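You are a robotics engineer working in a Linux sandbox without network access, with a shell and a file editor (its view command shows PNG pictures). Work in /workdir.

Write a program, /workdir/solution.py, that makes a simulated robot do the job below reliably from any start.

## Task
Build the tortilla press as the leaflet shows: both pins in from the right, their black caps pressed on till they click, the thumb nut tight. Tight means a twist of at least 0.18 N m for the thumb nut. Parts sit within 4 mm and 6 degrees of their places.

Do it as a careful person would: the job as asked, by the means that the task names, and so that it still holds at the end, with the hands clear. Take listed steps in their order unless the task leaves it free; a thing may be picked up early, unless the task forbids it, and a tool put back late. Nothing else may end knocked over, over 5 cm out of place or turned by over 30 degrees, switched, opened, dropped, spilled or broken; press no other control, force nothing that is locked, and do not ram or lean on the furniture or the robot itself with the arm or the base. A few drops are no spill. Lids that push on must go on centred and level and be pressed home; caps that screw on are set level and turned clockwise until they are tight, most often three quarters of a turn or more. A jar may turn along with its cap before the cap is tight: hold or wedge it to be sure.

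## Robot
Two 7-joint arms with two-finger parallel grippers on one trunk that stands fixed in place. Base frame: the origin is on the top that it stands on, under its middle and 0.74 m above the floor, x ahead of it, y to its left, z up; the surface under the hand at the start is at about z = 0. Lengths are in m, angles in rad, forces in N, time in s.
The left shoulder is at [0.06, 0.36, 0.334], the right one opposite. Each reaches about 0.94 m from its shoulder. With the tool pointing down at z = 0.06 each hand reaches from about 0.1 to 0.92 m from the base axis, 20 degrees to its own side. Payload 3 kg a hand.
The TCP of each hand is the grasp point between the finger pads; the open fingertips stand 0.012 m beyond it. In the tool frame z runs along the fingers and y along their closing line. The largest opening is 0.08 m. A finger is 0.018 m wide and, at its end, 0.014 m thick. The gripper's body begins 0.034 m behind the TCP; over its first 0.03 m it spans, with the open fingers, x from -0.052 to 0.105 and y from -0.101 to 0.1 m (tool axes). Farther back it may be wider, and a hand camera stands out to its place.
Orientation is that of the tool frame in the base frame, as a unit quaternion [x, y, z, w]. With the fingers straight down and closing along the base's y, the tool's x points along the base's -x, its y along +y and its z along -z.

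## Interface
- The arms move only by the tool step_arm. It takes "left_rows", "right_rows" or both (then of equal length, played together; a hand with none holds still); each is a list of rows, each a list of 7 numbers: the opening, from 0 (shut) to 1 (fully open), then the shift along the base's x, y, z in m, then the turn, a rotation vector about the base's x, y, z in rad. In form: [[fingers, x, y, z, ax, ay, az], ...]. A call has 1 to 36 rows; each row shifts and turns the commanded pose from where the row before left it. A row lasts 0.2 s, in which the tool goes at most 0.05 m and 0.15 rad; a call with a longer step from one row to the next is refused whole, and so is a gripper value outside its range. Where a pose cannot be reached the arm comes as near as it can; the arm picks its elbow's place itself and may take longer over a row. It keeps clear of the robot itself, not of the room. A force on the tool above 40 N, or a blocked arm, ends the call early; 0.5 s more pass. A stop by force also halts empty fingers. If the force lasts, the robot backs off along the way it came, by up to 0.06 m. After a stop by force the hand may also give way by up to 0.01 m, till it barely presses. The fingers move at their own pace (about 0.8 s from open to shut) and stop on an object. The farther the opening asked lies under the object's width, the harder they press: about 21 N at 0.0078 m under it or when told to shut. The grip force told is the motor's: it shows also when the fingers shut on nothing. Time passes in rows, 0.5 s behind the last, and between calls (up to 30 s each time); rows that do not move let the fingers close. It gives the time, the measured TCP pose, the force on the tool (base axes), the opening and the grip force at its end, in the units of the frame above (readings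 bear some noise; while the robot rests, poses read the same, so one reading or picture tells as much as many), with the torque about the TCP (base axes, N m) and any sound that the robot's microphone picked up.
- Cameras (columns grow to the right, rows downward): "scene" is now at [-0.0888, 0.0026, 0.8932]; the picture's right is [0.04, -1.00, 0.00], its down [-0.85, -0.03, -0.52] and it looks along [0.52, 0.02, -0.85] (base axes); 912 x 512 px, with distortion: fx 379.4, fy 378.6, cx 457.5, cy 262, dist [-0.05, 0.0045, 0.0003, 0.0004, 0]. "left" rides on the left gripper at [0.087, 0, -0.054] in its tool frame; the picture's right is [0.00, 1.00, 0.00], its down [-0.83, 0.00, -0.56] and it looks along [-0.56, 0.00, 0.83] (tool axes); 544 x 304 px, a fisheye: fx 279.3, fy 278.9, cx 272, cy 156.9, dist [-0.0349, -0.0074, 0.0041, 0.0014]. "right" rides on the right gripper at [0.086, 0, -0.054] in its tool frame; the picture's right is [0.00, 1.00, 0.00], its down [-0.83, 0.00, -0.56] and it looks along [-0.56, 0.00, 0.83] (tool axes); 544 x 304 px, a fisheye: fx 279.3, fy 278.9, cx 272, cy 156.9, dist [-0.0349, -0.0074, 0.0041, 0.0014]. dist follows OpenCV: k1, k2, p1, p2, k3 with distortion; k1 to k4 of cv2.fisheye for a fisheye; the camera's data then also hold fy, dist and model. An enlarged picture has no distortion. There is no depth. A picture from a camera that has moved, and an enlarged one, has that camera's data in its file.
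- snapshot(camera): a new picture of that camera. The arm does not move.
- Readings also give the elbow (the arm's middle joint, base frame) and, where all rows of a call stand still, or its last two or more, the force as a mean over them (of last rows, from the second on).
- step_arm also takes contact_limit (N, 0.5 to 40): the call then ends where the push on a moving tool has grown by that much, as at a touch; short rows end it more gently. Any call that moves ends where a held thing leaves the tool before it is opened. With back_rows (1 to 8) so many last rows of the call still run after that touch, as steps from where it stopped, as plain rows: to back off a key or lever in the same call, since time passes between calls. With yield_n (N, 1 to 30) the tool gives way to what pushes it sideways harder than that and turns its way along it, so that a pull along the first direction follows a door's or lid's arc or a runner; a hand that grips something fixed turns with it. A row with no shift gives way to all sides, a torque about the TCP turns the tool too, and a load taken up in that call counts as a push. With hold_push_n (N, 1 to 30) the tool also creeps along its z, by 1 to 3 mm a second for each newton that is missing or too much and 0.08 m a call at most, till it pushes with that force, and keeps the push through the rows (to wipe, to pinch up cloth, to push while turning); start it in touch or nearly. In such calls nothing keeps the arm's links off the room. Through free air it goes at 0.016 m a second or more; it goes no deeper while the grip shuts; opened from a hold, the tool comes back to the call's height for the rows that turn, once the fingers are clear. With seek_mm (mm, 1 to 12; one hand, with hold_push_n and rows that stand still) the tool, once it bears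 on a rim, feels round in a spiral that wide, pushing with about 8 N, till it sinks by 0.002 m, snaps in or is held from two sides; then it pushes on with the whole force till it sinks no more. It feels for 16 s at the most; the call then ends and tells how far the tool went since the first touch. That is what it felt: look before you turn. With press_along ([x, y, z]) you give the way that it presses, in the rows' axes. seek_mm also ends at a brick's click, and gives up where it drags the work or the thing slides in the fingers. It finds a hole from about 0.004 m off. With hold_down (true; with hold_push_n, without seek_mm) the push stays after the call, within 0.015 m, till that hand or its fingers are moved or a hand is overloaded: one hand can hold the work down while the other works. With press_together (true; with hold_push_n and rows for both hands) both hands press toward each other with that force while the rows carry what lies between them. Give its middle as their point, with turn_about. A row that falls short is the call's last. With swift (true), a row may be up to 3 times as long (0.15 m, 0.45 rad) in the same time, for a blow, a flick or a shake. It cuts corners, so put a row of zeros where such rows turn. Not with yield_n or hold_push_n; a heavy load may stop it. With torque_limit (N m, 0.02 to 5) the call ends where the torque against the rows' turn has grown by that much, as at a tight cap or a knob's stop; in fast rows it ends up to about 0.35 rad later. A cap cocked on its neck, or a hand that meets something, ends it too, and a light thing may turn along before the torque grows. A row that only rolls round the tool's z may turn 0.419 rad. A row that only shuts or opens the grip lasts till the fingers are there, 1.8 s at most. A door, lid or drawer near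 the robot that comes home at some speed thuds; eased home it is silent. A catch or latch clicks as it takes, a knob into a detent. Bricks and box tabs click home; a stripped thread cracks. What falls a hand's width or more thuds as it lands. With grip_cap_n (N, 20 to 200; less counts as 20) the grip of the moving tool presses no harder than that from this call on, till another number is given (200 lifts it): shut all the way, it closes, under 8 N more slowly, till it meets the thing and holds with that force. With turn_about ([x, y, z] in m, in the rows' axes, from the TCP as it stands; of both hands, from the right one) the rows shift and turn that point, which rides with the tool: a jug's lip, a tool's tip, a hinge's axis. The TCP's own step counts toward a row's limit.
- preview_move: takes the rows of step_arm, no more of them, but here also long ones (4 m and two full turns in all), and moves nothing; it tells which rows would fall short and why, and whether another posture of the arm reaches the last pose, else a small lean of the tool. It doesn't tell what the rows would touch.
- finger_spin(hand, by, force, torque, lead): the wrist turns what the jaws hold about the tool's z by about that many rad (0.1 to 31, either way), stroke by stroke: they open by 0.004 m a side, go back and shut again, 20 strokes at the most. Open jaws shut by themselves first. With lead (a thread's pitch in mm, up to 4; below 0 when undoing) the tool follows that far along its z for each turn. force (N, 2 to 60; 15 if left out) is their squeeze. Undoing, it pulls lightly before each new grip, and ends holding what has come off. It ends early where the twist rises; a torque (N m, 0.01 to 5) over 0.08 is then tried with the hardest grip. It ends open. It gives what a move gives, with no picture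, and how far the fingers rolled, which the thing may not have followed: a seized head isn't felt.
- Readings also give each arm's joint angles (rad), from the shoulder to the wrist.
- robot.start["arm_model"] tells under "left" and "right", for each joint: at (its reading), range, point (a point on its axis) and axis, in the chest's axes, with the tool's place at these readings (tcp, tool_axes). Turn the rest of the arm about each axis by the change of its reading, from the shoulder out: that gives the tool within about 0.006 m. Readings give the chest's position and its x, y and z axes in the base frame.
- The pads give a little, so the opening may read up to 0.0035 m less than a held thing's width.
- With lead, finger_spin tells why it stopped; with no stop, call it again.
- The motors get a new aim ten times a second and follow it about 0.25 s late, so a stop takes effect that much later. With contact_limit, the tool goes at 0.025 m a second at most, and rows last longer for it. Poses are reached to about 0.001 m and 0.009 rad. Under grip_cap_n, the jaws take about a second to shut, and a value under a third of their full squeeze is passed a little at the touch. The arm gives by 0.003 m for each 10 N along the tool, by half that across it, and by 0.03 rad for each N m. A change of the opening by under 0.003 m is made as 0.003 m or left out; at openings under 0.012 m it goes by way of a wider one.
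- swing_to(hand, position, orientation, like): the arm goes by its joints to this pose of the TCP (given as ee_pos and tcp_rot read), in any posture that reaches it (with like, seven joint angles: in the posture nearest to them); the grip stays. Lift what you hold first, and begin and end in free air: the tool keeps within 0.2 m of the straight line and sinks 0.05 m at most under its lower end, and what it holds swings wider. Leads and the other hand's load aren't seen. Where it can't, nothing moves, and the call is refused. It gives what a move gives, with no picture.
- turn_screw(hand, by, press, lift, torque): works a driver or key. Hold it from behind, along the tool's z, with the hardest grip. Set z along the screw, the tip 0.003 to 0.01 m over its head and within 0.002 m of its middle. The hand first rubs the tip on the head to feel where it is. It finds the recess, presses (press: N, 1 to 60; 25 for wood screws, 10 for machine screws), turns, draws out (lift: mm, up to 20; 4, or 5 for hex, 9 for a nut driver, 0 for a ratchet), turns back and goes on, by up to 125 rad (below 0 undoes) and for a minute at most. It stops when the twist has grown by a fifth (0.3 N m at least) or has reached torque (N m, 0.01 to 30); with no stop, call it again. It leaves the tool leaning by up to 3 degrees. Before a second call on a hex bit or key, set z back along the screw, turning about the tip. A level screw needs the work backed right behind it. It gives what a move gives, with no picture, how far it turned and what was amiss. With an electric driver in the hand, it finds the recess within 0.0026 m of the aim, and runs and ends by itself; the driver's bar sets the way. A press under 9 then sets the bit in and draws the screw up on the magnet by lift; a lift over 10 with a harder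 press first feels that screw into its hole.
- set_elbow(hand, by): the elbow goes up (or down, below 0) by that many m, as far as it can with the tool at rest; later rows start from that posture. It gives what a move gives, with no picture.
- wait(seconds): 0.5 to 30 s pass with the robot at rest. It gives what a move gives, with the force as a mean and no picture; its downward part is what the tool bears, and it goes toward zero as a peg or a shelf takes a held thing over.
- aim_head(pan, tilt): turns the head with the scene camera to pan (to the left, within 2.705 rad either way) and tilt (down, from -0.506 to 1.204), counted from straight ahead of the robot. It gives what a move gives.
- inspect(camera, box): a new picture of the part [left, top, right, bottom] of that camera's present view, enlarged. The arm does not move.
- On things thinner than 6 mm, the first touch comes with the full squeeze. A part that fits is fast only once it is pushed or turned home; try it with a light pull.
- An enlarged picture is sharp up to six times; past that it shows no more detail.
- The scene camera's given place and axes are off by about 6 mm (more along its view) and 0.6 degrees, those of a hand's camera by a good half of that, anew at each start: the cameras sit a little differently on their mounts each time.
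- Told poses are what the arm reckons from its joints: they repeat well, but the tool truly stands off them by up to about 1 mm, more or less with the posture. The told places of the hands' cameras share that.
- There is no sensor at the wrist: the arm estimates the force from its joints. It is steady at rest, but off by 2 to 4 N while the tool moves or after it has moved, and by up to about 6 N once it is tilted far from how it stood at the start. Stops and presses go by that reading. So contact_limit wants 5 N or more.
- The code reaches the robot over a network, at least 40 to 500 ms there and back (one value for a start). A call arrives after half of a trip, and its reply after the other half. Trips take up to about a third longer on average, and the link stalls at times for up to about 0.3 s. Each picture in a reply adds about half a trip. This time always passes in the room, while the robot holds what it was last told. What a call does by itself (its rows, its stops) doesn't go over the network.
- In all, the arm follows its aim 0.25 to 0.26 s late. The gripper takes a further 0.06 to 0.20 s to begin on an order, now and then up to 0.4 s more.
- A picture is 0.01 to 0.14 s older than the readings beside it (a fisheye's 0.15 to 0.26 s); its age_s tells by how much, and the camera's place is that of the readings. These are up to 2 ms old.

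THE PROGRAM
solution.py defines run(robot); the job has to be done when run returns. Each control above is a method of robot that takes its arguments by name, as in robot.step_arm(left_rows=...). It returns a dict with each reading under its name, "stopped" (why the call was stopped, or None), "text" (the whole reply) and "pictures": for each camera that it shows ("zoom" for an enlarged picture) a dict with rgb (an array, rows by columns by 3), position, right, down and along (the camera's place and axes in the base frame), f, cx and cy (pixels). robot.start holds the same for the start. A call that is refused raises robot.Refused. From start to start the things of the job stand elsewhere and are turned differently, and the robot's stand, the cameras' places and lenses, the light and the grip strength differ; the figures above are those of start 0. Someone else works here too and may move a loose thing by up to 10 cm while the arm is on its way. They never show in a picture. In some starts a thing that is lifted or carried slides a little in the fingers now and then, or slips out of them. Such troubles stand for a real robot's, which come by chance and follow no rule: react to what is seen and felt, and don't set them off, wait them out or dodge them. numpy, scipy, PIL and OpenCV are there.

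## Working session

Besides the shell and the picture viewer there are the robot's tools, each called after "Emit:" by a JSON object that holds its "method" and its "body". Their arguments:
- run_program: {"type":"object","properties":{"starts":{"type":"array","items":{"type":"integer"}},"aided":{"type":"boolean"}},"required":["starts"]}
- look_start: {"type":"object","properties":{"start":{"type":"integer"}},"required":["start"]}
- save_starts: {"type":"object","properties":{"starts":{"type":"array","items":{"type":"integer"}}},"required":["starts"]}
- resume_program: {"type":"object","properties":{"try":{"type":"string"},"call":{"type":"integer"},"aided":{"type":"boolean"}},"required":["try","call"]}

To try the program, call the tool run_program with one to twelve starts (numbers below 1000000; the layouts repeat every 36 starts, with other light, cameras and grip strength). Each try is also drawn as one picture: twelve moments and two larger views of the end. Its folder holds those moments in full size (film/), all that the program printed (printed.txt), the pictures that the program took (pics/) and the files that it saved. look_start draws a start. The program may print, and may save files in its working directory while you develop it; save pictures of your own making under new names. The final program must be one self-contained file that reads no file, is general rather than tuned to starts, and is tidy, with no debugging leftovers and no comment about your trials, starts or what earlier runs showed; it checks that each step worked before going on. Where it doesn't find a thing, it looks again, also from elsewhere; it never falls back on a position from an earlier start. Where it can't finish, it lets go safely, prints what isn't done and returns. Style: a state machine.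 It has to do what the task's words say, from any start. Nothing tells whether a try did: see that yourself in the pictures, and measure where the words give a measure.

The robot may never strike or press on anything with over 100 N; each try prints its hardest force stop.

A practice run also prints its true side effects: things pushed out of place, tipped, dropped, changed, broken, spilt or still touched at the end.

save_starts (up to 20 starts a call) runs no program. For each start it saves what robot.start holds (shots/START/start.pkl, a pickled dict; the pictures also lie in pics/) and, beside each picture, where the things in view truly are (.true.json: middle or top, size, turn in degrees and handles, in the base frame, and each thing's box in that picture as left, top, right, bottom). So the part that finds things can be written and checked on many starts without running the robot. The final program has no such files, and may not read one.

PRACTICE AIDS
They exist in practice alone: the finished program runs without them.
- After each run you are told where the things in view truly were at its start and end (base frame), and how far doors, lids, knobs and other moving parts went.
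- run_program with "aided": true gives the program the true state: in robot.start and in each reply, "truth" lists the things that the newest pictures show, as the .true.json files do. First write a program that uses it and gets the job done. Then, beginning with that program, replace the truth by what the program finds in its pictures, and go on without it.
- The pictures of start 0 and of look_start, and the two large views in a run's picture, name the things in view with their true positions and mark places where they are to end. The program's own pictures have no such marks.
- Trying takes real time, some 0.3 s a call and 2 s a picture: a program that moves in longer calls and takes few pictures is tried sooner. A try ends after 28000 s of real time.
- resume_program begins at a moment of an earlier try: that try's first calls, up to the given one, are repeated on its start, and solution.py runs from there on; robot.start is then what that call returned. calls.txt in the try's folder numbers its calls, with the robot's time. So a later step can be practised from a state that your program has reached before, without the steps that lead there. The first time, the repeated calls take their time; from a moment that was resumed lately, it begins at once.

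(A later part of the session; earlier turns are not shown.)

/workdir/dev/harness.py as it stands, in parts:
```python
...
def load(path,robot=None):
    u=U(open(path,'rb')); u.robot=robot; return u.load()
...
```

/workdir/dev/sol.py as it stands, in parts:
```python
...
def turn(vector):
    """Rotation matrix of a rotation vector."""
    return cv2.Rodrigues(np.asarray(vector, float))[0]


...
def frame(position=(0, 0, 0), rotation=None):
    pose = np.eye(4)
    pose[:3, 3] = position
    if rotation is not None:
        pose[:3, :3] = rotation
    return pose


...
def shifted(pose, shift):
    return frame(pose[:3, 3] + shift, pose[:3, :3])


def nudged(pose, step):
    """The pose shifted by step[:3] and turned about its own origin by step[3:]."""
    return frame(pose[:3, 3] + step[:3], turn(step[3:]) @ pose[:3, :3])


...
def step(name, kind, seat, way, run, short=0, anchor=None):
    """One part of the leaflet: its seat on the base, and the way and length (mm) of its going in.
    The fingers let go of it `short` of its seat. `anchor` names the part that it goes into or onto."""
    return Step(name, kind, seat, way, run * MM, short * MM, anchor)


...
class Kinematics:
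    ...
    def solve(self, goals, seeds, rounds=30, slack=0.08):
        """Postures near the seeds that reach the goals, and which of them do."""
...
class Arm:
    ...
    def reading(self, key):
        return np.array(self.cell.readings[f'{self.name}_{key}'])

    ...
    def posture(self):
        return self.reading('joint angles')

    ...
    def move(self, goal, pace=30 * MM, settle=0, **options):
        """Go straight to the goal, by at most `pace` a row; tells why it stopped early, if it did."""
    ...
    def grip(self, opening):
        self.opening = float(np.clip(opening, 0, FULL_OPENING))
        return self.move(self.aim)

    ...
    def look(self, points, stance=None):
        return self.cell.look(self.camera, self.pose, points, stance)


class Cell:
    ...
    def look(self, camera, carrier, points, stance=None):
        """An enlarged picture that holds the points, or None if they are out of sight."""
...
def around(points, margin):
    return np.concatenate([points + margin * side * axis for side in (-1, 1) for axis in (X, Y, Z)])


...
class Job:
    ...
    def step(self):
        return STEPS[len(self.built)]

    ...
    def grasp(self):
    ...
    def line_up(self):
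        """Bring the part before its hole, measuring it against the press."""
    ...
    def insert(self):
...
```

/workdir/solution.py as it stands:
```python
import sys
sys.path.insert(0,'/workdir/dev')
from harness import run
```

```bash
cd /workdir && cat src/70_grasps.py src/80_survey.py src/85_sight.py
```

```text
# ---------------------------------------------------------------- planning how to take and to place

PAD_MIDDLE = 3.5 * MM
PAD = np.mgrid[-7.5:8, 0:1, -3.5:11].reshape(3, -1).T * MM
HAND_CORNERS = np.concatenate(HAND.hulls + [FINGER.hulls[0] * (1, 0, 1)])
HAND_PROBES = np.concatenate(HAND.hulls + [HAND.skin[::17, 0]])
FINGER_PROBES = np.concatenate(FINGER.hulls)
LENS = 0.087, 0, -0.054
HOVER = 60 * MM
RISE = 40 * MM
GOOD_GAP = 18 * MM
LAY_BY_COST = 1.5

Grasp = namedtuple('Grasp', 'tool width cost family')
Visit = namedtuple('Visit', 'cost tool opening empty loaded')
Plan = namedtuple('Plan', 'cost arm grasp origin pick site place')


class Site(namedtuple('Site', 'pose way run tilt', defaults=(-Z, 4 * MM, 92 * DEG))):
    """Where a thing is taken or put: it comes in along `way` over the last `run`,
    and the hand may lean by `tilt` at the most."""

    @property
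    def entry(self):
        return frame(-self.way * self.run)

    @property
    def above(self):
        return frame(Z * RISE) @ self.entry

    def mouth(self, kind):
        """Where the thing's leading end is as it begins to go in."""
        lead = (kind.corners @ self.pose[:3, :3].T @ self.way).max()
        return self.pose[:3, 3] + self.way * (lead - self.run)


def backed(tool, length):
    """The tool pose drawn back along the fingers."""
    return tool @ frame(-Z * length)


def tool_axes(closing, approach):
    return np.array([np.cross(closing, approach), closing, approach]).T


@cache
def grasps_of(kind):
    """Every way to take such a thing: the tool's pose in its frame, its width there, and a demerit."""
    grasps = []
    for number, hold in enumerate(kind.holds):
        signs = (1,) if kind.turned or len(kind.twins) > 1 and not hold.axis[2] else (1, -1)
        pitches = (0,) if kind.turned and hold.axis[2] else range(0, 360, 10)
        length = np.linalg.norm(hold.slide)
        slides = np.linspace(-1, 1, 2 * int(np.ceil(length / (12 * MM))) + 1) * (length > 0)
        for sign, pitch, slide, depth in itertools.product(signs, pitches, slides, np.arange(0, 10, 1.5) * MM):
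            closing = sign * hold.axis
            approach = turn(closing * pitch * DEG) @ (-X if closing[2] else -Z)
            tool = frame(hold.aim + slide * hold.slide - (PAD_MIDDLE + depth) * approach, tool_axes(closing, approach))
            touch = PAD[hold.covers(apply(tool, PAD))]
            span = np.linalg.norm(np.ptp(touch, axis=0)) if len(touch) else 0
            if span > 6.5 * MM:
                crowding = max(1 - kind.shape.solids.distances(apply(tool, [LENS])).min() / (30 * MM), 0)
                cost = 2 * max(1 - span / (15 * MM), 0) + depth / (16 * MM) + slide ** 2 * length / (50 * MM)
                cost += 3 * crowding
                grasps.append(Grasp(tool, hold.width, cost, (number, sign, pitch, round(slide * length / 0.03))))
    tools, solids = np.array([grasp.tool for grasp in grasps]), kind.shape.solids
    clear = HAND.cloud.gaps(tools, solids, GOOD_GAP) > 4 * MM
    for finger in range(2):
        poses = np.array([grasp.tool @ finger_poses(grasp.width + 2 * MM)[finger] for grasp in grasps])
        clear &= FINGER.cloud.gaps(poses, solids, MM) > 0.5 * MM
    return [grasp for grasp, ok in zip(grasps, clear) if ok]


def presses_of(kind):
    """Ways to set the edge of the shut fingertips against the upper end of a turned thing."""
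    end = frame(Z * kind.corners[:, 2].max())
    return [Grasp(end @ frame(rotation=tool_axes(side * Y, turn(Y * lean * DEG) @ X)) @ placed(-9 * side, 0, -12),
                  0.0, abs(lean - 30) / 20, (lean, side)) for lean in (20, 30, 40, 50) for side in (1, -1)]


def least_gaps(shape, paths, solids):
    """For each of several paths (columns) the least room round the shape at any of their poses (rows)."""
    paths = np.array(paths)
    return shape.cloud.gaps(paths.reshape(-1, 4, 4), solids, GOOD_GAP).reshape(paths.shape[:2]).min(0)


class Field:
    """Rough distances to some solids, laid out round a point for quick lookups."""

    PITCH, SIZE = 3 * MM, np.array([150, 150, 100])

    def __init__(self, solids, point):
        self.low = np.r_[point[:2] - self.PITCH * self.SIZE[:2] / 2, -2 * self.PITCH]
        self.distances = np.full(self.SIZE, GOOD_GAP, np.float32)
        for i, (pose, half) in enumerate(zip(solids.poses, solids.halves)):
            reach = np.abs(pose[:3, :3]) @ half + GOOD_GAP
            box = tuple(slice(a, b + 1) for a, b in zip(*self.cells(pose[:3, 3] + np.array([-reach, reach]))))
            points = np.moveaxis(np.mgrid[box], 0, -1) * self.PITCH + self.low
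            near = solids.pick([i]).distances(points.reshape(-1, 3)).reshape(points.shape[:3])
            self.distances[box] = np.minimum(self.distances[box], near)

    def cells(self, points):
        return np.clip((points - self.low) / self.PITCH + 0.5, 0, self.SIZE - 1).astype(np.int32)

    def gaps(self, poses, probes):
        """The least distance of the probes (shared, or a set for each pose) at each pose."""
        cells = self.cells(probes @ poses[:, :3, :3].transpose(0, 2, 1) + poses[:, None, :3, 3])
        return self.distances[cells[..., 0], cells[..., 1], cells[..., 2]].min(1)


class Access:
    """How a hand can stand at a site, for each grasp (rows) and each equal turn of the thing (columns).

    The other arm counts as parked unless its solids are given; `leeway` is taken off the room that is asked for."""

    def __init__(self, cell, thing, site, grasps, beside=None, leeway=0.0):
        self.cell, self.site, self.grasps, self.beside, self.leeway = cell, site, grasps, beside, leeway
        self.room, self.mouth = cell.world.obstacles(thing), site.mouth(thing.kind)
        self.turns = thing.kind.levelled(site.pose) @ thing.kind.symmetries
        self.holds = np.array([grasp.tool for grasp in grasps])
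        self.visits, self.refusals = {}, Counter()

    @cached_property
    def leans(self):
        """What the lean of the hand costs; infinite where it's too much or the hand is under the table."""
        heights = (self.turns[:, 2] @ self.holds).reshape(-1, 4)
        tilts = np.arccos(np.clip(-heights[:, 2], -1, 1))
        lowest = (heights[:, :3] @ HAND_CORNERS.T).min(1) + heights[:, 3]
        possible = (tilts < self.site.tilt) & (lowest > 0.5 * MM - self.leeway)
        return np.where(possible, 0.7 * tilts ** 2 + 2 * np.abs(heights[:, 1]), np.inf).reshape(len(self.holds), -1)

    @cached_property
    def hopes(self):
        """Rough costs: those of the lean and of the room round the hand."""
        field = Field(Solids.join([self.room] + [arm.model.column for arm in self.cell.arms]), self.site.pose[:3, 3])
        hopes = self.leans.copy()
        for index, grasp in enumerate(self.grasps):
            possible = np.isfinite(hopes[index])
            if possible.any():
                tools = self.turns[possible] @ grasp.tool
                fingers = np.concatenate([apply(pose, FINGER_PROBES) for pose in finger_poses(grasp.width + 4 * MM)])
                palm = field.gaps(tools, HAND_PROBES)
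                free = (palm > -self.leeway) & (field.gaps(tools, fingers) > -MM - self.leeway)
                hopes[index, possible] += np.where(free, self.palm_cost(palm), np.inf)
        return hopes

    @staticmethod
    def palm_cost(gaps):
        return 1.2 * (1 - gaps / GOOD_GAP) + 1.5 * np.maximum(1 - gaps / (6 * MM), 0)

    def visit(self, arm, index):
        """The best way for this arm to stand there with that grasp, or None."""
        family = arm, self.grasps[index].family
        if (arm, index) not in self.visits and self.refusals[family] < 4:
            tools, costs, openings = self.fitting(arm, index)
            visit = self.visits[arm, index] = self.reaching(arm, tools, costs, openings) if len(tools) else None
            self.refusals[family] += 0 if visit else 2 if len(tools) else 0.5
        return self.visits.get((arm, index))

    def best(self, arm):
        """The best way for this arm to stand there with any of the grasps, or None."""
        visits = [visit._replace(cost=visit.cost + grasp.cost) for index, grasp in enumerate(self.grasps)
                  for visit in [self.visit(arm, index)] if visit]
        return min(visits, key=lambda visit: visit.cost, default=None)

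    def obstacles(self, arm):
        return Solids.join([self.room, self.beside or arm.other.parked])

    def fitting(self, arm, index):
        """The tool poses for that grasp in which the hand has room to come and go, their costs and openings."""
        grasp, site = self.grasps[index], self.site
        chosen = np.argsort(self.hopes[index])[:min(np.isfinite(self.hopes[index]).sum(), 24)]
        chosen = chosen[arm.model.may_reach(self.turns[chosen] @ grasp.tool)]
        tools, costs = self.turns[chosen] @ grasp.tool, self.leans[index, chosen]
        solids = Solids.join([self.obstacles(arm), arm.model.column])
        empty = [backed(tools, HOVER * share) for share in (0, 0.2, 0.5, 1)]
        loaded = [(frame() + site.entry) / 2 @ tools, site.entry @ tools,
                  (site.entry + site.above) / 2 @ tools, site.above @ tools]
        palm = least_gaps(HAND, empty + loaded, solids)
        shut = least_gaps(FINGER, [path @ finger for path in loaded for finger in finger_poses(grasp.width)], solids)
        openings = grasp.width + np.array([16, 10, 6]) * MM * (grasp.width > 0)
        gaps = np.array([least_gaps(FINGER, [path @ finger for path in empty[:3] for finger in finger_poses(opening)],
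                                    solids) for opening in openings])
        free = (np.minimum(gaps, shut) > 0.8 * MM - self.leeway) & (palm > 1.8 * MM - self.leeway)
        tight = np.where(free, np.maximum(1 - gaps / (4 * MM), 0), np.inf) + [[0], [0.2], [0.6]]
        keep = free.any(0)
        return tools[keep], (costs + self.palm_cost(palm) + tight.min(0))[keep], openings[tight.argmin(0)][keep]

    def reaching(self, arm, tools, costs, openings):
        """The best of the tool poses that the arm can reach and come to, or None."""
        room, above = self.obstacles(arm), self.site.above @ tools
        postures, strains = arm.postures(tools, room)
        ends = []
        for poses in (backed(tools, HOVER), above):
            end, reached = arm.model.solve(poses, postures, 8)
            strains = np.maximum(strains, np.where(reached, arm.strain(end, room), np.inf))
            ends.append(end)
        costs = costs + strains + [not arm.camera.sees(pose, self.mouth, room) for pose in above]
        best = costs.argmin()
        if np.isinf(costs[best]):
            return None
        return Visit(costs[best], tools[best], openings[best], ends[0][best], ends[1][best])


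def plan_transfer(start, end):
    """The best grasp that serves at both sites, or None."""
    grasps, best, found = start.grasps, None, 0
    hopes = [grasp.cost for grasp in grasps] + start.hopes.min(1) + end.hopes.min(1)
    arms = start.cell.arms_for((start.site.pose + end.site.pose)[:3, 3] / 2)
    for index in np.argsort(hopes):
        if np.isinf(hopes[index]) or best and (found > 8 or hopes[index] > best.cost - 0.5):
            break
        for arm in arms:
            pick = start.visit(arm, index)
            place = pick and end.visit(arm, index)
            if place:
                plan = Plan(grasps[index].cost + pick.cost + place.cost, arm, grasps[index],
                            start.site, pick, end.site, place)
                best, found = min(best or plan, plan, key=lambda p: p.cost), found + 1
                if plan.cost < hopes[index] + 1.5:
                    break
    return best


def free_spots(world, thing, radius):
    """Level places with room for a thing of that radius: on each surface the best toward either side."""
    others = [other for other in world.things if other is not thing]
    rims = np.concatenate([apply(other.pose, other.shape.edges[:, 0]) for other in others])
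    skin = np.concatenate([apply(other.pose, other.shape.skin[:, 0]) for other in others])
    grid = np.mgrid[0.34:0.7:0.005, -0.3:0.3:0.005, 0:1].reshape(3, -1).T
    solids = Solids.join([other.solids for other in others])
    tops = solids.poses[:, 2, 3] + solids.halves[:, 2]
    covered = (np.abs(solids.local(grid)[..., :2]) < solids.halves[:, None, :2]).all(2)
    firm = (solids.poses[:, 2, 2] > 0.999) & (solids.halves[:, :2].min(1) > 14.5 * MM)
    grid[:, 2] = (covered * (tops * firm)[:, None]).max(0)
    for seat in world.seats(TALL_POST) + world.seats(DOWEL):
        grid = grid[np.linalg.norm(grid[:, :2] - seat[:2, 3], axis=1) > 0.04]
    spots = {}
    for level in np.unique(grid[grid[:, 2] < 0.08, 2]):
        points = grid[grid[:, 2] == level]
        rim, wall = (cKDTree(things[:, :2]).query(points[:, :2])[0]
                     for things in (rims[rims[:, 2] > level - MM], skin[skin[:, 2] > level + 2 * MM]))
        for side in (-1, 1):
            merits = np.minimum(wall, 0.07) - 0.3 * np.linalg.norm(points[:, :2] - (0.5, 0.2 * side), axis=1)
            merits[(rim < min(radius + 4 * MM, 0.05)) | (wall < radius + 12 * MM)] = -np.inf
            if np.isfinite(merits.max()):
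                spots[level, merits.argmax()] = points[merits.argmax()]
    return list(spots.values())


def lay_bys(world, thing):
    """Sites where the thing could be put down for a while."""
    kind = thing.kind
    for up in kind.rests:
        rolls = kind.turned and not up[2]
        radius = np.linalg.norm(np.cross(kind.corners, up), axis=1).max() + 15 * MM * rolls
        for spot in free_spots(world, thing, radius):
            if np.linalg.norm(spot[:2] - thing.position[:2]) > 20 * MM:
                for yaw in (0,) if kind.turned and up[2] else (0, 90, 180, 270):
                    yield Site(kind.resting(up, spot, yaw * DEG))


def grasps_for(thing):
    """The grasps of its kind; for an angular thing that leans, also those that take it as if it lay flat."""
    grasps, up = grasps_of(thing.kind), thing.pose[2, :3]
    face = np.round(up / np.abs(up).max() * 0.6)
    if thing.kind.turned or not 8 * DEG < angle_between(face, up) < 30 * DEG:
        return grasps
    flat = frame(rotation=turn_onto(face, up))
    return grasps + [Grasp(flat @ tool, width + 3 * MM, cost + 2, (family, 'askew')) for tool, width, cost, family in grasps]


def origin_of(world, thing):
    """The site where a thing lies; out of a seat it has to be drawn some way."""
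    seats = world.seats(thing.kind) + [world.base.pose @ step.seat for step in STEPS if step.kind is thing.kind]
    seated = any(np.linalg.norm(seat[:3, 3] - thing.position) < 20 * MM for seat in seats)
    return Site(thing.pose, run=22 * MM) if seated else Site(thing.pose)


def plan_move(cell, thing, site, beside=None):
    """How to bring the thing to the site, or else to a lay-by from where it's easier; None if there's no way."""
    grasps = grasps_for(thing)
    demerits = np.array([grasp.cost for grasp in grasps])
    start, end = Access(cell, thing, origin_of(cell.world, thing), grasps), Access(cell, thing, site, grasps, beside)
    best = plan_transfer(start, end)
    if best and best.cost < 3 * LAY_BY_COST:
        return best

    def hope(stop):
        return sum((demerits + stop.leans.min(1) + access.hopes.min(1)).min() for access in (start, end))

    stops = [Access(cell, thing, lay_by, grasps) for lay_by in lay_bys(cell.world, thing)]
    found = 0
    for stop in sorted(stops, key=hope):
        if found > 3 or hope(stop) + LAY_BY_COST >= (best.cost if best else np.inf):
            break
        first = plan_transfer(start, stop)
        second = first and plan_transfer(stop, end)
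        if first:
            cost = max(first.cost, second.cost) + 0.3 * min(first.cost, second.cost) if second else first.cost + 50
            plan = first._replace(cost=cost + LAY_BY_COST)
            best, found = min(best or plan, plan, key=lambda p: p.cost), found + bool(second)
    return best


# ---------------------------------------------------------------- surveying the table

def blocks(*bounds):
    """Boxes from their bounds in mm."""
    shape = Shape(1000)
    for xs, ys, zs in bounds:
        shape.box(xs, ys, zs)
    return shape.solids


ENVELOPE = blocks(((-400, 1300), (-900, 900), (-50, 0)), ((-400, 1300), (548, 700), (0, 1500)),
                  ((-400, 1300), (-900, -510), (0, 300)), ((-130, 50), (-50, 50), (0, 1000)))
UNSEEN_PARTS = blocks(((280, 900), (-500, 540), (0, 125)))
UNSEEN_STAND = blocks(((80, 380), (-260, 310), (0, 270)))
OVERVIEWS = [((0.5, 0.17), 0, 0.29), ((0.46, 0.13), -90 * DEG, 0.29)]


def patch(centre, half, heights=(0, 0.04)):
    """The corners of a level box."""
    return np.array([(centre[0] + a * half[0], centre[1] + b * half[1], z)
                     for a in (-1, 1) for b in (-1, 1) for z in heights])


def scene_views(cell, low=TABLE[0], high=TABLE[1]):
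    """Enlarged pictures of the scene camera that cover that part of the table."""
    counts = np.ceil(np.subtract(high, low) / (0.24, 0.35))
    size = np.subtract(high, low) / counts
    views = [cell.look(cell.head, np.eye(4), patch(low + size * (i + 0.5, j + 0.5), size / 2 + 0.015), cell.head_stance)
             for i in range(int(counts[0])) for j in range(int(counts[1]))]
    return [view for view in views if view]


def standpoint():
    return Estimate(shift=0.5 * MM, rotation=0.03 * DEG)


def survey(cell):
    """Find the press base, calibrate the cameras on it, and find what stays put; gives the views taken."""
    world = cell.world
    world.room = Solids.join([ENVELOPE, UNSEEN_PARTS, UNSEEN_STAND])
    for arm in cell.arms:
        arm.park()
    world.things = []
    views = scene_views(cell)
    base = sight_base(views, (0.3, -0.25), (0.72, 0.25))
    if not base:
        raise Trouble('the press base is not to be seen')
    calibrate(views, [base], [2, 2, 1.5, 1], [(views[0], base.pose)])
    take_white(views, base)
    world.things.append(base)
    unseen = [UNSEEN_STAND] * len(Search(world, views, (0.1, -0.25), (0.45, 0.25)).find([LEAFLET]))
    world.room = Solids.join([ENVELOPE, UNSEEN_PARTS, *unseen])
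    tiles, sightings = [], []
    for arm in cell.arms:
        for (x, y), heading, range_ in OVERVIEWS:
            arm.stand_to_see(np.array([x, base.position[1] + y * arm.side, 0.13]), range_, heading * arm.side, 20 * DEG)
            stance = standpoint()
            view = arm.look(patch(base.position, (0.14, 0.1), [0.032]), stance)
            seen = view and sight_base([view], base.position[:2] - 0.04, base.position[:2] + 0.04)
            if seen:
                sightings.append((view, seen.pose))
            tiles += [arm.look(patch((x, base.position[1] + y * arm.side), (0.115, 0.115)), stance)
                      for x in (0.27, 0.46, 0.66) for y in (0.19, 0.39)]
        arm.park()
    if len({id(view.mount) for view, _ in sightings}) < len(cell.arms):
        raise Trouble('a hand camera does not see the press base')
    views += [view for view, _ in sightings]
    calibrate(views, [base], [2, 2, 1.5, 1], sightings)
    take_white(views, base)
    views += [view for view in tiles if view]
    world.room = Solids.join([ENVELOPE, *unseen])
    Search(world, views).find([PIN_BOARD, POST_BOARD])
    calibrate(views, [thing for thing in world.things if thing.kind is not LEAFLET], [3, 2, 1.5, 1])
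    return views


def blind_spot(world, views, low, high):
    """The middle of the part of the table that the views show least well."""
    xs, ys = (np.arange(a, b, 0.02) for a, b in zip(low, high))
    points = np.stack(np.meshgrid(xs, ys, [0.015]), -1).reshape(-1, 3)
    screen, seen = world.solids(), {}
    for view in views:
        seen[id(view.stance)] = seen.get(id(view.stance), False) | in_sight(view, points, screen)
    lack = 0.5 ** sum(seen.values()) * (screen.distances(points + 0.03 * Z).min(0) > 0)
    for stand in world.all(LEAFLET):
        lack *= stand.solids.distances(points).min(0) > 0.016
    lack *= np.hypot(points[:, 0] - 0.06, np.abs(points[:, 1]) - 0.36) > 0.12
    nearness = np.exp(-((points[:, None] - points[None]) ** 2).sum(2) / 0.08 ** 2)
    return points[(nearness @ lack * (lack > 0)).argmax()]


def hunt(cell, kinds, views, low=TABLE[0], high=TABLE[1], looks=6):
    """Search the views for these things, and take more views while some are missing; gives those."""
    missing = Search(cell.world, views, low, high).find(kinds)
    for look in range(looks):
        if not missing:
            break
        spot = blind_spot(cell.world, views, low, high)
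        arm = cell.arms_for(spot)[0]
        arm.other.park()
        arm.stand_to_see(spot, 0.32, look * 135 * DEG, 15 * DEG)
        view = arm.look(patch(spot, (0.11, 0.11)), standpoint())
        views = views + [view] * bool(view)
        missing = Search(cell.world, views, np.maximum(spot[:2] - 0.13, low), np.minimum(spot[:2] + 0.13, high)).find(missing)
    return missing


def seek(cell, kinds, spot, reach):
    """Look afresh for things that were last known near the spot; gives those that aren't found."""
    low, high = np.maximum(spot[:2] - reach, TABLE[0]), np.minimum(spot[:2] + reach, TABLE[1])
    spot = np.r_[(low + high) / 2, 0.02]
    half = (high - low) / 2 + 0.6 * max(kind.radius for kind in kinds)
    arm, views = cell.arms_for(spot)[0], []
    arm.other.park()
    for heading in (0, -100 * DEG * arm.side):
        arm.stand_to_see(spot, 0.2 + half.max(), heading, 25 * DEG)
        views.append(arm.look(patch(spot, half), standpoint()))
    arm.park()
    views.append(cell.look(cell.head, np.eye(4), patch(spot, half), cell.head_stance))
    return Search(cell.world, [view for view in views if view], low, high).find(kinds)


# ---------------------------------------------------------------- close looks

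PLAIN = 0.5


def around(points, margin):
    return np.concatenate([points + margin * side * axis for side in (-1, 1) for axis in (X, Y, Z)])


def confirm(thing, views, screen, reaches):
    """Fit a thing within what is believed of it; gives how well the views then bear it out."""
    fit([Match(view, thing) for view in views], [thing], screen, np.array(reaches) * MM)
    edges, colour, _ = support(thing, views, screen)
    thing.score = edges * min(1, 0.5 + colour)
    return thing.score


def resight(world, thing, views):
    """Bring a loose thing's pose up to date from close views; tells whether it's still about there."""
    kind, screen = thing.kind, world.solids(thing)
    guesses = [thing.pose] + [thing.pose @ alike for alike in kind.lookalikes if kind.radius < 0.04 or kind is LEVER]
    fits = []
    for guess, reaches in [(thing.pose, [1.5, 1, 0.7])] + [(guess, [5, 4, 3, 2, 1.5, 1]) for guess in guesses]:
        free = Thing(kind, guess).believe(0.6 * reaches[0] * MM, min(15 * DEG, 1.2 * reaches[0] * MM / kind.radius))
        confirm(free, views, screen, reaches)
        rest = Thing(kind, world.at_rest(free, 3 * MM, thing))
        if rest.pose is not free.pose:
            rest.believe((3 * MM, 3 * MM, 0.2 * MM), (0.05 * DEG, 0.05 * DEG, 5 * DEG))
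            rest.score = confirm(rest, views, screen, reaches[-4:]) + 0.05
        fits += [free, rest]
    best = max(fits, key=lambda fitted: fitted.score)
    if best.score > PLAIN:
        thing.pose, thing.score = kind.matched(best.pose, thing.pose), best.score
    return best.score > PLAIN


def sight_load(arm, view):
    """Bring up to date how the load sits in the fingers; tells whether the view shows it there."""
    thing, tool = arm.load.thing, arm.pose
    screen = arm.cell.world.solids(thing)

    def fitted(slip, loose, reaches):
        aside, down, pitch = slip
        pivot = tool @ frame((aside, 0, PAD_MIDDLE + down), turn(Y * pitch)) @ frame(-Z * PAD_MIDDLE)
        guess = Thing(thing.kind, pivot @ arm.load.grasp)
        guess.believe(np.array([loose, 0.3, loose]) * MM, np.array([0.4, 1.5 * loose, 0.6]) * DEG, tool[:3, :3])
        confirm(guess, [view], screen, reaches)
        return guess

    best = fitted((0, 0, 0), 0.25, [1.5, 1, 0.7, 0.5])
    best.score += 0.05
    for slip in itertools.product((0, 5 * MM), (0, 4 * MM, 9 * MM), np.array([0, 12, -12, 30, -30]) * DEG):
        best = max(best, fitted(slip, 3 if any(slip) else 1.5, [3, 2, 1.5, 1, 0.7, 0.5]), key=lambda guess: guess.score)
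        if best.score > 0.62:
            break
    if best.score > PLAIN:
        thing.pose, thing.score = best.pose, best.score
        arm.load = Load(thing, inverse(tool) @ best.pose)
    return best.score > PLAIN


def witness(cell):
    """A picture of the whole press by the scene camera."""
    corners = apply(cell.world.base.pose, patch((0, 0), (0.15, 0.13), (0, 0.14)))
    return cell.look(cell.head, np.eye(4), corners, Estimate(shift=0.6 * MM, rotation=LOCKED))


def register(world, views, head, arm=None):
    """Set the press, with all that is built into it, where a hand's views and the scene camera's show it;
    gives how well they do. The load of the arm, if one is given, is fitted along with it."""
    base = world.base
    base.move_to(BASE.resting(Z, base.position * (1, 1, 0), np.arctan2(*base.pose[1::-1, 0])))
    base.believe(np.array([2, 2, 0.5]) * MM, np.array([0.05, 0.05, 0.6]) * DEG)
    matches = [Match(view, thing) for thing in world.press for view in (*views, head)]
    loads = [arm.load.thing] if arm else []
    for load in loads:
        load.believe(np.array([0.7, 0.2, 0.3]) * MM, np.array([0.2, 0.3, 0.3]) * DEG, arm.pose[:3, :3])
    fit(matches + [Match(view, load) for load in loads for view in (views[-1], head)], [base, head.stance, *loads],
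        world.solids(*world.press, *loads), np.array([4, 3, 2, 1.5, 1, 0.7]) * MM)
    for load in loads:
        arm.load = Load(load, inverse(arm.pose) @ load.pose)
    shares = np.array([edges_found(thing, view, world.solids(thing), 0.8 * MM) for view, thing in matches])
    return (shares[:, 0].sum() + 6) / (shares[:, 1].sum() + 10)
```

```bash
cd /workdir && ls runs/024_start2 runs/024_start2/film; cat runs/024_start2/printed.txt | tail -20; cat runs/024_start2/calls.txt | tail -20; cat dev/harness.py; cat ov.py cfg.py lg.sh build.py
```

```text
runs/024_start2:
calls.txt
ck
film
film.png
fits
log.txt
ov
pics
printed.txt
solution.py

runs/024_start2/film:
00_912s.png
01_912s.png
02_988s.png
03_988s.png
04_988s.png
05_1058s.png
06_1058s.png
07_1126s.png
08_1126s.png
09_1126s.png
10_1167s.png
11_1167s.png
Trouble: the thumb nut does not get tight
559 950.9 s inspect
560 951.2 s inspect
561 951.5 s inspect
562 951.8 s inspect
563 954.2 s step_arm
564 954.4 s inspect
565 954.6 s inspect
566 957.7 s step_arm
567 959.1 s step_arm
568 988.2 s finger_spin
569 989.2 s step_arm
570 1026.9 s finger_spin
571 1027.9 s step_arm
572 1057.8 s finger_spin
573 1058.8 s step_arm
574 1087.5 s finger_spin
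575 1088.5 s step_arm
576 1125.9 s finger_spin
577 1126.9 s step_arm
578 1167.1 s finger_spin
"""Development wrapper: logs calls and fits, saves checkpoints. solution.py: from harness import run"""
import sys, os, json, pickle, time, traceback
sys.path.insert(0,'/workdir/dev')
import sol; from sol import *
from dv import overlay
np.set_printoptions(precision=2,suppress=True,linewidth=200)
CFG=json.load(open('/workdir/dev/cfg.json'))
LOG=None; T0=time.time()
def log(*a):
    if LOG: print(*a,file=LOG,flush=True)
    else: print(*a)
def mm(v): return (np.asarray(v)*1000).round(1)
def show(d): return f'{mm(d[:3])} {(np.asarray(d[3:])/DEG).round(1)}'
class Proxy:
    def __init__(s,robot,n=0): s.robot,s.n,s.start,s.Refused=robot,n,robot.start,robot.Refused
    def __getattr__(s,name):
        def call(**k):
            s.n+=1
            try: r=getattr(s.robot,name)(**k)
            except s.Refused as e: log(f'  #{s.n} {name} REFUSED {e}'); raise
            if name!='inspect':
                o={a:b for a,b in k.items() if not a.endswith('rows') and a not in('like','orientation','position','hand')}
                for h in('left','right'):
                    if k.get('hand')==h or h+'_rows' in k:
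                        rows=np.array(k.get(h+'_rows',[[0]*7])); m=f"{len(rows)}r {mm(rows[:,1:4].sum(0))}" if h+'_rows' in k else name
                        log(f"  #{s.n} t{r['t']:.0f} {h[0]} {m} {o or ''} -> {mm(r[h+'_ee_pos'])} F{np.round(r[h+'_ft_force'],1)} w{r[h+'_gripper_width']*1000:.1f}",'STOP' if r['stopped'] else '')
                odd=[l for l in r['text'].split('\n') if l.strip() and not l.startswith(('left_','right_','t:','chest','head')) and 'joints allow' not in l]
                if odd: log('     ',' | '.join(odd).replace("; the commanded pose now lies on the row's line, as far along as the tool got",'').replace('the force on the tool changed by as much as was asked','touch')[:500])
            return r
        return call
KNOWN={'stopped','text','t','pictures','truth','chest position','chest axes','head pan, tilt'}
GLOB={id(v):k for k,v in vars(sol).items() if isinstance(v,Kind)}; GLOB.update({id(v.shape):k+'.shape' for k,v in vars(sol).items() if isinstance(v,Kind)})
class P(pickle.Pickler):
    def persistent_id(s,o): return 'robot' if isinstance(o,Proxy) else GLOB.get(id(o))
class U(pickle.Unpickler):
    robot=None
    def persistent_load(s,k): return s.robot if k=='robot' else eval(k,vars(sol))
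def load(path,robot=None):
    u=U(open(path,'rb')); u.robot=robot; return u.load()
def save(obj,path): P(open(path,'wb')).dump(obj)
ROBOT=None; N=[0]
def picture(tag,view,bodies,screen):
    N[0]+=1; os.makedirs('ov',exist_ok=True)
    cv2.imwrite(f'ov/{ROBOT.n if ROBOT else 0:04}_{tag}.jpg',overlay(view,bodies,screen)[...,::-1])
def wrap():
    r0,s0,g0,c0,p0=sol.resight,sol.sight_load,sol.register,sol.confirm,sol.plan_move
    def keep(tag,*a):
        if CFG.get('keep'): os.makedirs('fits',exist_ok=True); save(a,f'fits/{ROBOT.n:04}_{tag}.pkl')
    def resight(world,thing,views):
        keep('see',world,thing,views); b=thing.pose; ok=r0(world,thing,views)
        log(f'   resight {thing.kind.name} {ok} {thing.score:.2f} d',show(step_between(b,thing.pose)),'at',mm(thing.position),thing.pose[:3,2].round(2)); picture('see',views[-1],[thing],world.solids(thing)); return ok
    def sight_load(arm,view):
        keep('load',arm,view); b=arm.load.grasp; ok=s0(arm,view); t=arm.load.thing
        log(f'   load {ok} {t.score:.2f} d',show(step_between(b,arm.load.grasp))); picture('load',view,[t],arm.cell.world.solids(t)); return ok
    def register(world,views,head,arm=None):
        keep('reg',world,views,head,arm); b=world.base.pose; s=g0(world,views,head,arm)
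        sh=lambda v:'%.0f/%.0f'%tuple(np.sum([edges_found(t,v,world.solids(t),.8*MM) for t in world.press],0))
        log(f'   register {s:.2f} {sh(views[-1])} {sh(head)} d',show(step_between(b,world.base.pose)),'at',mm(world.base.position),'head',mm(head.stance.position))
        for v,t in((views[-1],'reg'),(head,'head')): picture(t,v,world.press,Solids.join([v.screen,world.solids(*world.press)]))
        return s
    b0=sol.Job.confirm_built
    def confirm_built(job,name,views):
        keep('conf',job,name,views); s=b0(job,name,views); t=job.built.get(name,job.part); screen=job.world.solids(t); nom=job.world.base.pose@STEPS_BY_NAME[name].seat
        log(f'   confirm {name} {s:.2f}',*['%.2f/%.2f/%.1f'%support(t,[v],screen) for v in views[-2:]],'off',show(step_between(t.kind.matched(nom,t.pose),t.pose))); picture('conf',views[-2:][0],[t],screen)
        return s
    sol.Job.confirm_built=confirm_built
    def plan_move(cell,thing,site,*a):
        t=time.time(); p=p0(cell,thing,site,*a); tilt=lambda v:int(np.degrees(np.arccos(np.clip(-v.tool[2,2],-1,1)))+.5)
        log(f'   plan {thing.kind.name} {mm(thing.position)} {time.time()-t:.0f}s',p and f'{p.arm.name} {p.cost:.1f} g {p.grasp.cost:.1f} {p.grasp.family} pick {p.pick.cost:.1f}/{tilt(p.pick)} place {p.place.cost:.1f}/{tilt(p.place)} {"" if p.site is site else mm(p.site.pose[:3,3])}'); return p
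    sol.resight,sol.sight_load,sol.register,sol.plan_move=resight,sight_load,register,plan_move
    f0=sol.Search.find
    def find(self,kinds):
        n=len(self.world.things); t=time.time(); m=f0(self,kinds)
        if len(kinds)<4: keep('find',self.world,self.views,self.low,self.high,kinds,n)
        log(f'   find {time.time()-t:.0f}s',' | '.join(f'{t.kind.name} {t.score:.2f} {(t.position*1000).round().astype(int)}' for t in self.world.things[n:]),'MISSING' if m else '',[k.name for k in m] or '')
        if len(kinds)<4 and kinds[0].holds: [picture(f'find{i}',v,self.world.things[n:],Solids()) for i,v in enumerate(self.views[-3:])]
        return m
    sol.Search.find=find
def upgrade(job):
    for a in job.cell.arms: a.__dict__.setdefault('exits',[])
    job.cell.__dict__.setdefault('sounds',''); job.cell.__dict__.setdefault('random',np.random.default_rng(0))
    for k in ('beside',): job.__dict__.setdefault(k,None)
def run(robot):
    global LOG,ROBOT
    LOG=open('log.txt','w'); wrap(); ROBOT=robot=Proxy(robot); os.makedirs('ck',exist_ok=True)
    sol.print=lambda *a:(log('PRINT',*a),print(*a))
    if 'arm_model' not in robot.start or robot.start['t']>0:
        robot.n=int(os.path.basename(CFG['ck']).split('_')[0]); job,name=load(CFG['ck'],robot); state=getattr(job,CFG.get('state') or name); upgrade(job)
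    else: job=Job(robot); state=job.survey_table
    nt=0
    try:
        if CFG.get('exp'):
            g=dict(globals(),job=job,robot=robot); exec(open(CFG['exp']).read(),g); return
        while state:
            name=state.__name__; st=STEPS[len(job.built)].name if len(job.built)<len(STEPS) else 'end'
            log(f'== #{robot.n} {name} [{st}] real {time.time()-T0:.0f} cpu {time.process_time():.0f}')
            save((job,name),f'ck/{robot.n:04}_{name}.pkl')
            if CFG.get('stop')==[st,name]: break
            t0=job.troubles.total()
            state=job.advance(state)
            nt+=job.troubles.total()-t0
            if nt>int(CFG.get('maxt',99)): break
    except Exception:
        log(traceback.format_exc()); print(traceback.format_exc()[-300:])
    log(f'== #{robot.n} end real {time.time()-T0:.0f} cpu {time.process_time():.0f}')
import sys,glob
from PIL import Image, ImageDraw
run,cols,size=sys.argv[1],int(sys.argv[2]),int(sys.argv[3])
d=sorted(glob.glob(f'/workdir/runs/{run}*'))[-1]
fs=[]
for a in sys.argv[4:]:
    if a[0]=='p': fs+=sorted(glob.glob(f'{d}/pics/{int(a[1:]):03}_*.png'))
    elif a[0]=='f': fs+=sorted(glob.glob(f'{d}/film/{a[1:]}*'))
    else:
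        n,_,t=a.partition('_'); fs+=sorted(glob.glob(f'{d}/ov/{int(n):04}_{t}*'))
ims=[Image.open(f).convert('RGB') for f in fs]
h=max(int(size*i.size[1]/i.size[0]) for i in ims)
im=Image.new('RGB',(cols*size,h*((len(fs)+cols-1)//cols)))
for i,(a,f) in enumerate(zip(ims,fs)):
    a=a.resize((size,int(size*a.size[1]/a.size[0])),Image.LANCZOS)
    if '/pics/' in f: a=a.point(lambda v:int(255*(v/255)**.7))
    ImageDraw.Draw(a).text((3,3),f.split('/')[-1][:-4],fill='yellow')
    im.paste(a,(size*(i%cols),h*(i//cols)))
im.save('/workdir/v/a.png'); print(im.size,[i.size for i in ims])
import sys,json,subprocess
subprocess.run(['python3','/workdir/build.py'])
c={}
for a in sys.argv[1:]:
    k,v=a.split('=',1); c[k]=v.split(',') if k=='stop' else v
if 'ck' in c:
    import glob; r,n=c['ck'].split('/')[:2]; f=sorted(glob.glob(f'/workdir/runs/{r}*/ck/{int(n):04}_{c.pop("at","")}*'),key=lambda f:__import__('os').path.getmtime(f)); c['ck']=f[0]; print(f)
json.dump(c,open('/workdir/dev/cfg.json','w'))
open('/workdir/solution.py','w').write("import sys\nsys.path.insert(0,'/workdir/dev')\nfrom harness import run\n")
#!/bin/sh
# lg.sh run [from-pattern] [n]
d=$(ls -d /workdir/runs/$1* | tail -1); sed -n "/${2:-.}/,\$p" $d/log.txt | grep -v "^  #.*swing_to\|^  #.* wait\|stopped in row" | cut -c1-${4:-165} | head -${3:-90}
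import glob,sys
src=''.join(open(f).read() for f in sorted(glob.glob('/workdir/src/*.py')))
open('/workdir/dev/sol.py','w').write(src)
if len(sys.argv)>1:
    extra='' if sys.argv[1]=='-' else '\n\n'+open(sys.argv[1]).read()
    open('/workdir/solution.py','w').write(src+extra)
```

View /workdir/runs/024_start2/film.png

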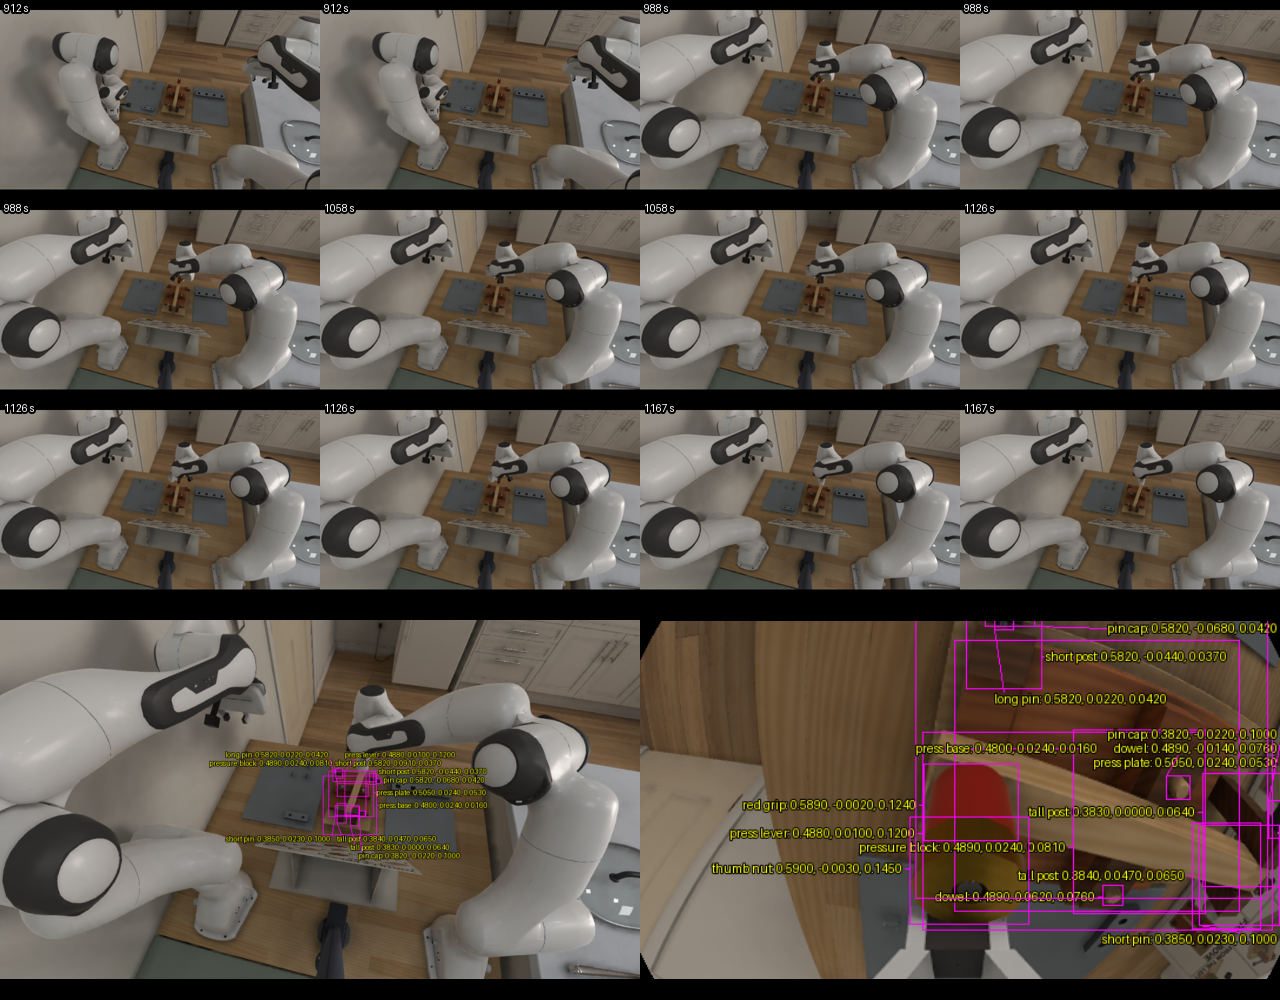

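```bash
cd /workdir && cat > exp/n1.py <<'EOF'
job.line_up(); job.insert()
arm=job.arm; m=arm.model
T=lambda: arm.reading('wrist_torque').round(3)
log('q',arm.posture,'range',m.low[6],m.high[6],'sign',m.axes[6]@m.tool[:3,2],'grasp',mm(arm.load.grasp[:3,3]),arm.load.grasp[:3,2],'T',T(),'G',arm.reading('grasp_force'))
nut=job.part; held=arm.load.grasp; arm.load=None
base=job.world.base.pose; home=(base@job.step.seat)[:3,3]; log('home',mm(home),'nut',mm(nut.position))
sign=np.sign(m.axes[6]@m.tool[:3,2])
def rolled(p,a,dz=0): return nudged(p,np.r_[0,0,-dz,0,0,-a])
room=(m.high[6]-arm.posture[6] if sign>0 else arm.posture[6]-m.low[6])-0.25
a=min(room,120*DEG); z=arm.aim[2,3]
arm.move(rolled(arm.aim,a,0.4*MM),torque_limit=0.08); log('T',T(),'q7',arm.posture[6])
mids=np.array([frame((*home[:2],z),base[:3,:3]@turn(Z*k*np.pi)@turn(Y*np.pi)) for k in (0,1)])
qs,ok=m.solve(mids,np.array([arm.posture]*2)); log(qs,ok)
k=np.where(ok,np.abs(qs[:,6]-(m.low[6]+m.high[6])/2),9).argmin(); mid=mids[k]
arm.grip(0.040); arm.move(mid)
for i in range(30):
    mid=rolled(mid,0,0.42*MM)
    arm.move(rolled(mid,-60*DEG)); arm.grip(0); t0=T()
    s=arm.move(rolled(mid,60*DEG),torque_limit=0.08); log('T',t0,T(),'q7',arm.posture[6])
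    arm.grip(0.040)
    if s: break
arm.move(mid); arm.look(around(home[None],50*MM))
arm.move(rolled(mid,-30*DEG)); arm.grip(0); log('T0',T(),arm.reading('grasp_force'))
for i in range(14):
    arm.move(rolled(arm.aim,4*DEG),settle=2); log('T',T(),arm.reading('grasp_force'))
arm.look(around(home[None],50*MM))
for i in range(14):
    arm.move(rolled(arm.aim,-4*DEG),settle=2); log('back T',T())
arm.look(around(home[None],50*MM))
arm.grip(0.05); arm.move(shifted(arm.aim,Z*0.05))
EOF
python3 cfg.py ck=023/560 at=line_up exp=/workdir/exp/n1.py
```

```text
['/workdir/runs/023_start2/ck/0560_line_up.pkl']
```

Emit:
{"method": "resume_program", "body": {"try": "023_start2", "call": 560}}

```text
start 2: the program ran to its end; ended at 1012 s after 50 calls; force stops 0; side effects: none; picture: runs/025_start2/film.png
truly, at the start (base frame, m): short post middle [0.64, -0.148, 0.029], turned -14.0 degrees; tall post middle [0.585, -0.211, 0.058], turned 92.0 degrees; short post middle [0.645, -0.318, 0.029], turned 10.0 degrees; tall post middle [0.583, -0.151, 0.058], turned 92.0 degrees; press plate middle [0.432, -0.268, 0.027], turned -174.0 degrees; dowel middle [0.333, 0.186, 0.024], turned 67.0 degrees; dowel middle [0.297, 0.357, 0.018], turned -55.0 degrees; pressure block middle [0.435, 0.254, 0.013], turned 90.0 degrees; press lever middle [0.5, 0.29, 0.038], turned -180.0 degrees; red grip middle [0.344, 0.266, 0.021], turned -25.0 degrees; long pin middle [0.62, 0.288, 0.022], turned 78.0 degrees; short pin middle [0.565, 0.256, 0.022], turned 87.0 degrees; thumb nut middle [0.314, 0.432, 0.009], turned -75.0 degrees; pin cap middle [0.645, -0.279, 0.015], turned 92.0 degrees; pin cap middle [0.608, -0.09, 0.009], turned 10.0 degrees; pin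 board middle [0.49, 0.284, 0.012], turned 90.0 degrees
truly, at the end (base frame, m): short post middle [0.582, -0.044, 0.037], turned -90.0 degrees; tall post middle [0.382, 0.047, 0.064], turned 90.0 degrees; short post middle [0.582, 0.091, 0.037], turned 90.0 degrees; tall post middle [0.382, 0.0, 0.064], turned 90.0 degrees; press plate middle [0.505, 0.024, 0.053], turned 90.0 degrees; dowel middle [0.488, -0.014, 0.076], turned 22.0 degrees; dowel middle [0.489, 0.062, 0.076], turned -93.0 degrees; pressure block middle [0.489, 0.024, 0.081], turned 90.0 degrees; press lever middle [0.484, 0.023, 0.12], turned 89.0 degrees; red grip middle [0.586, 0.022, 0.125], turned -78.0 degrees; long pin middle [0.582, 0.022, 0.042], turned 92.0 degrees; short pin middle [0.381, 0.025, 0.099], turned 31.0 degrees; thumb nut middle [0.587, 0.022, 0.153], turned 87.0 degrees; pin cap middle [0.582, -0.068, 0.042], turned -180.0 degrees; pin cap middle [0.381, -0.02, 0.099], turned 179.0 degrees; press base middle [0.48, 0.024, 0.016], turned 90.0 degrees
```

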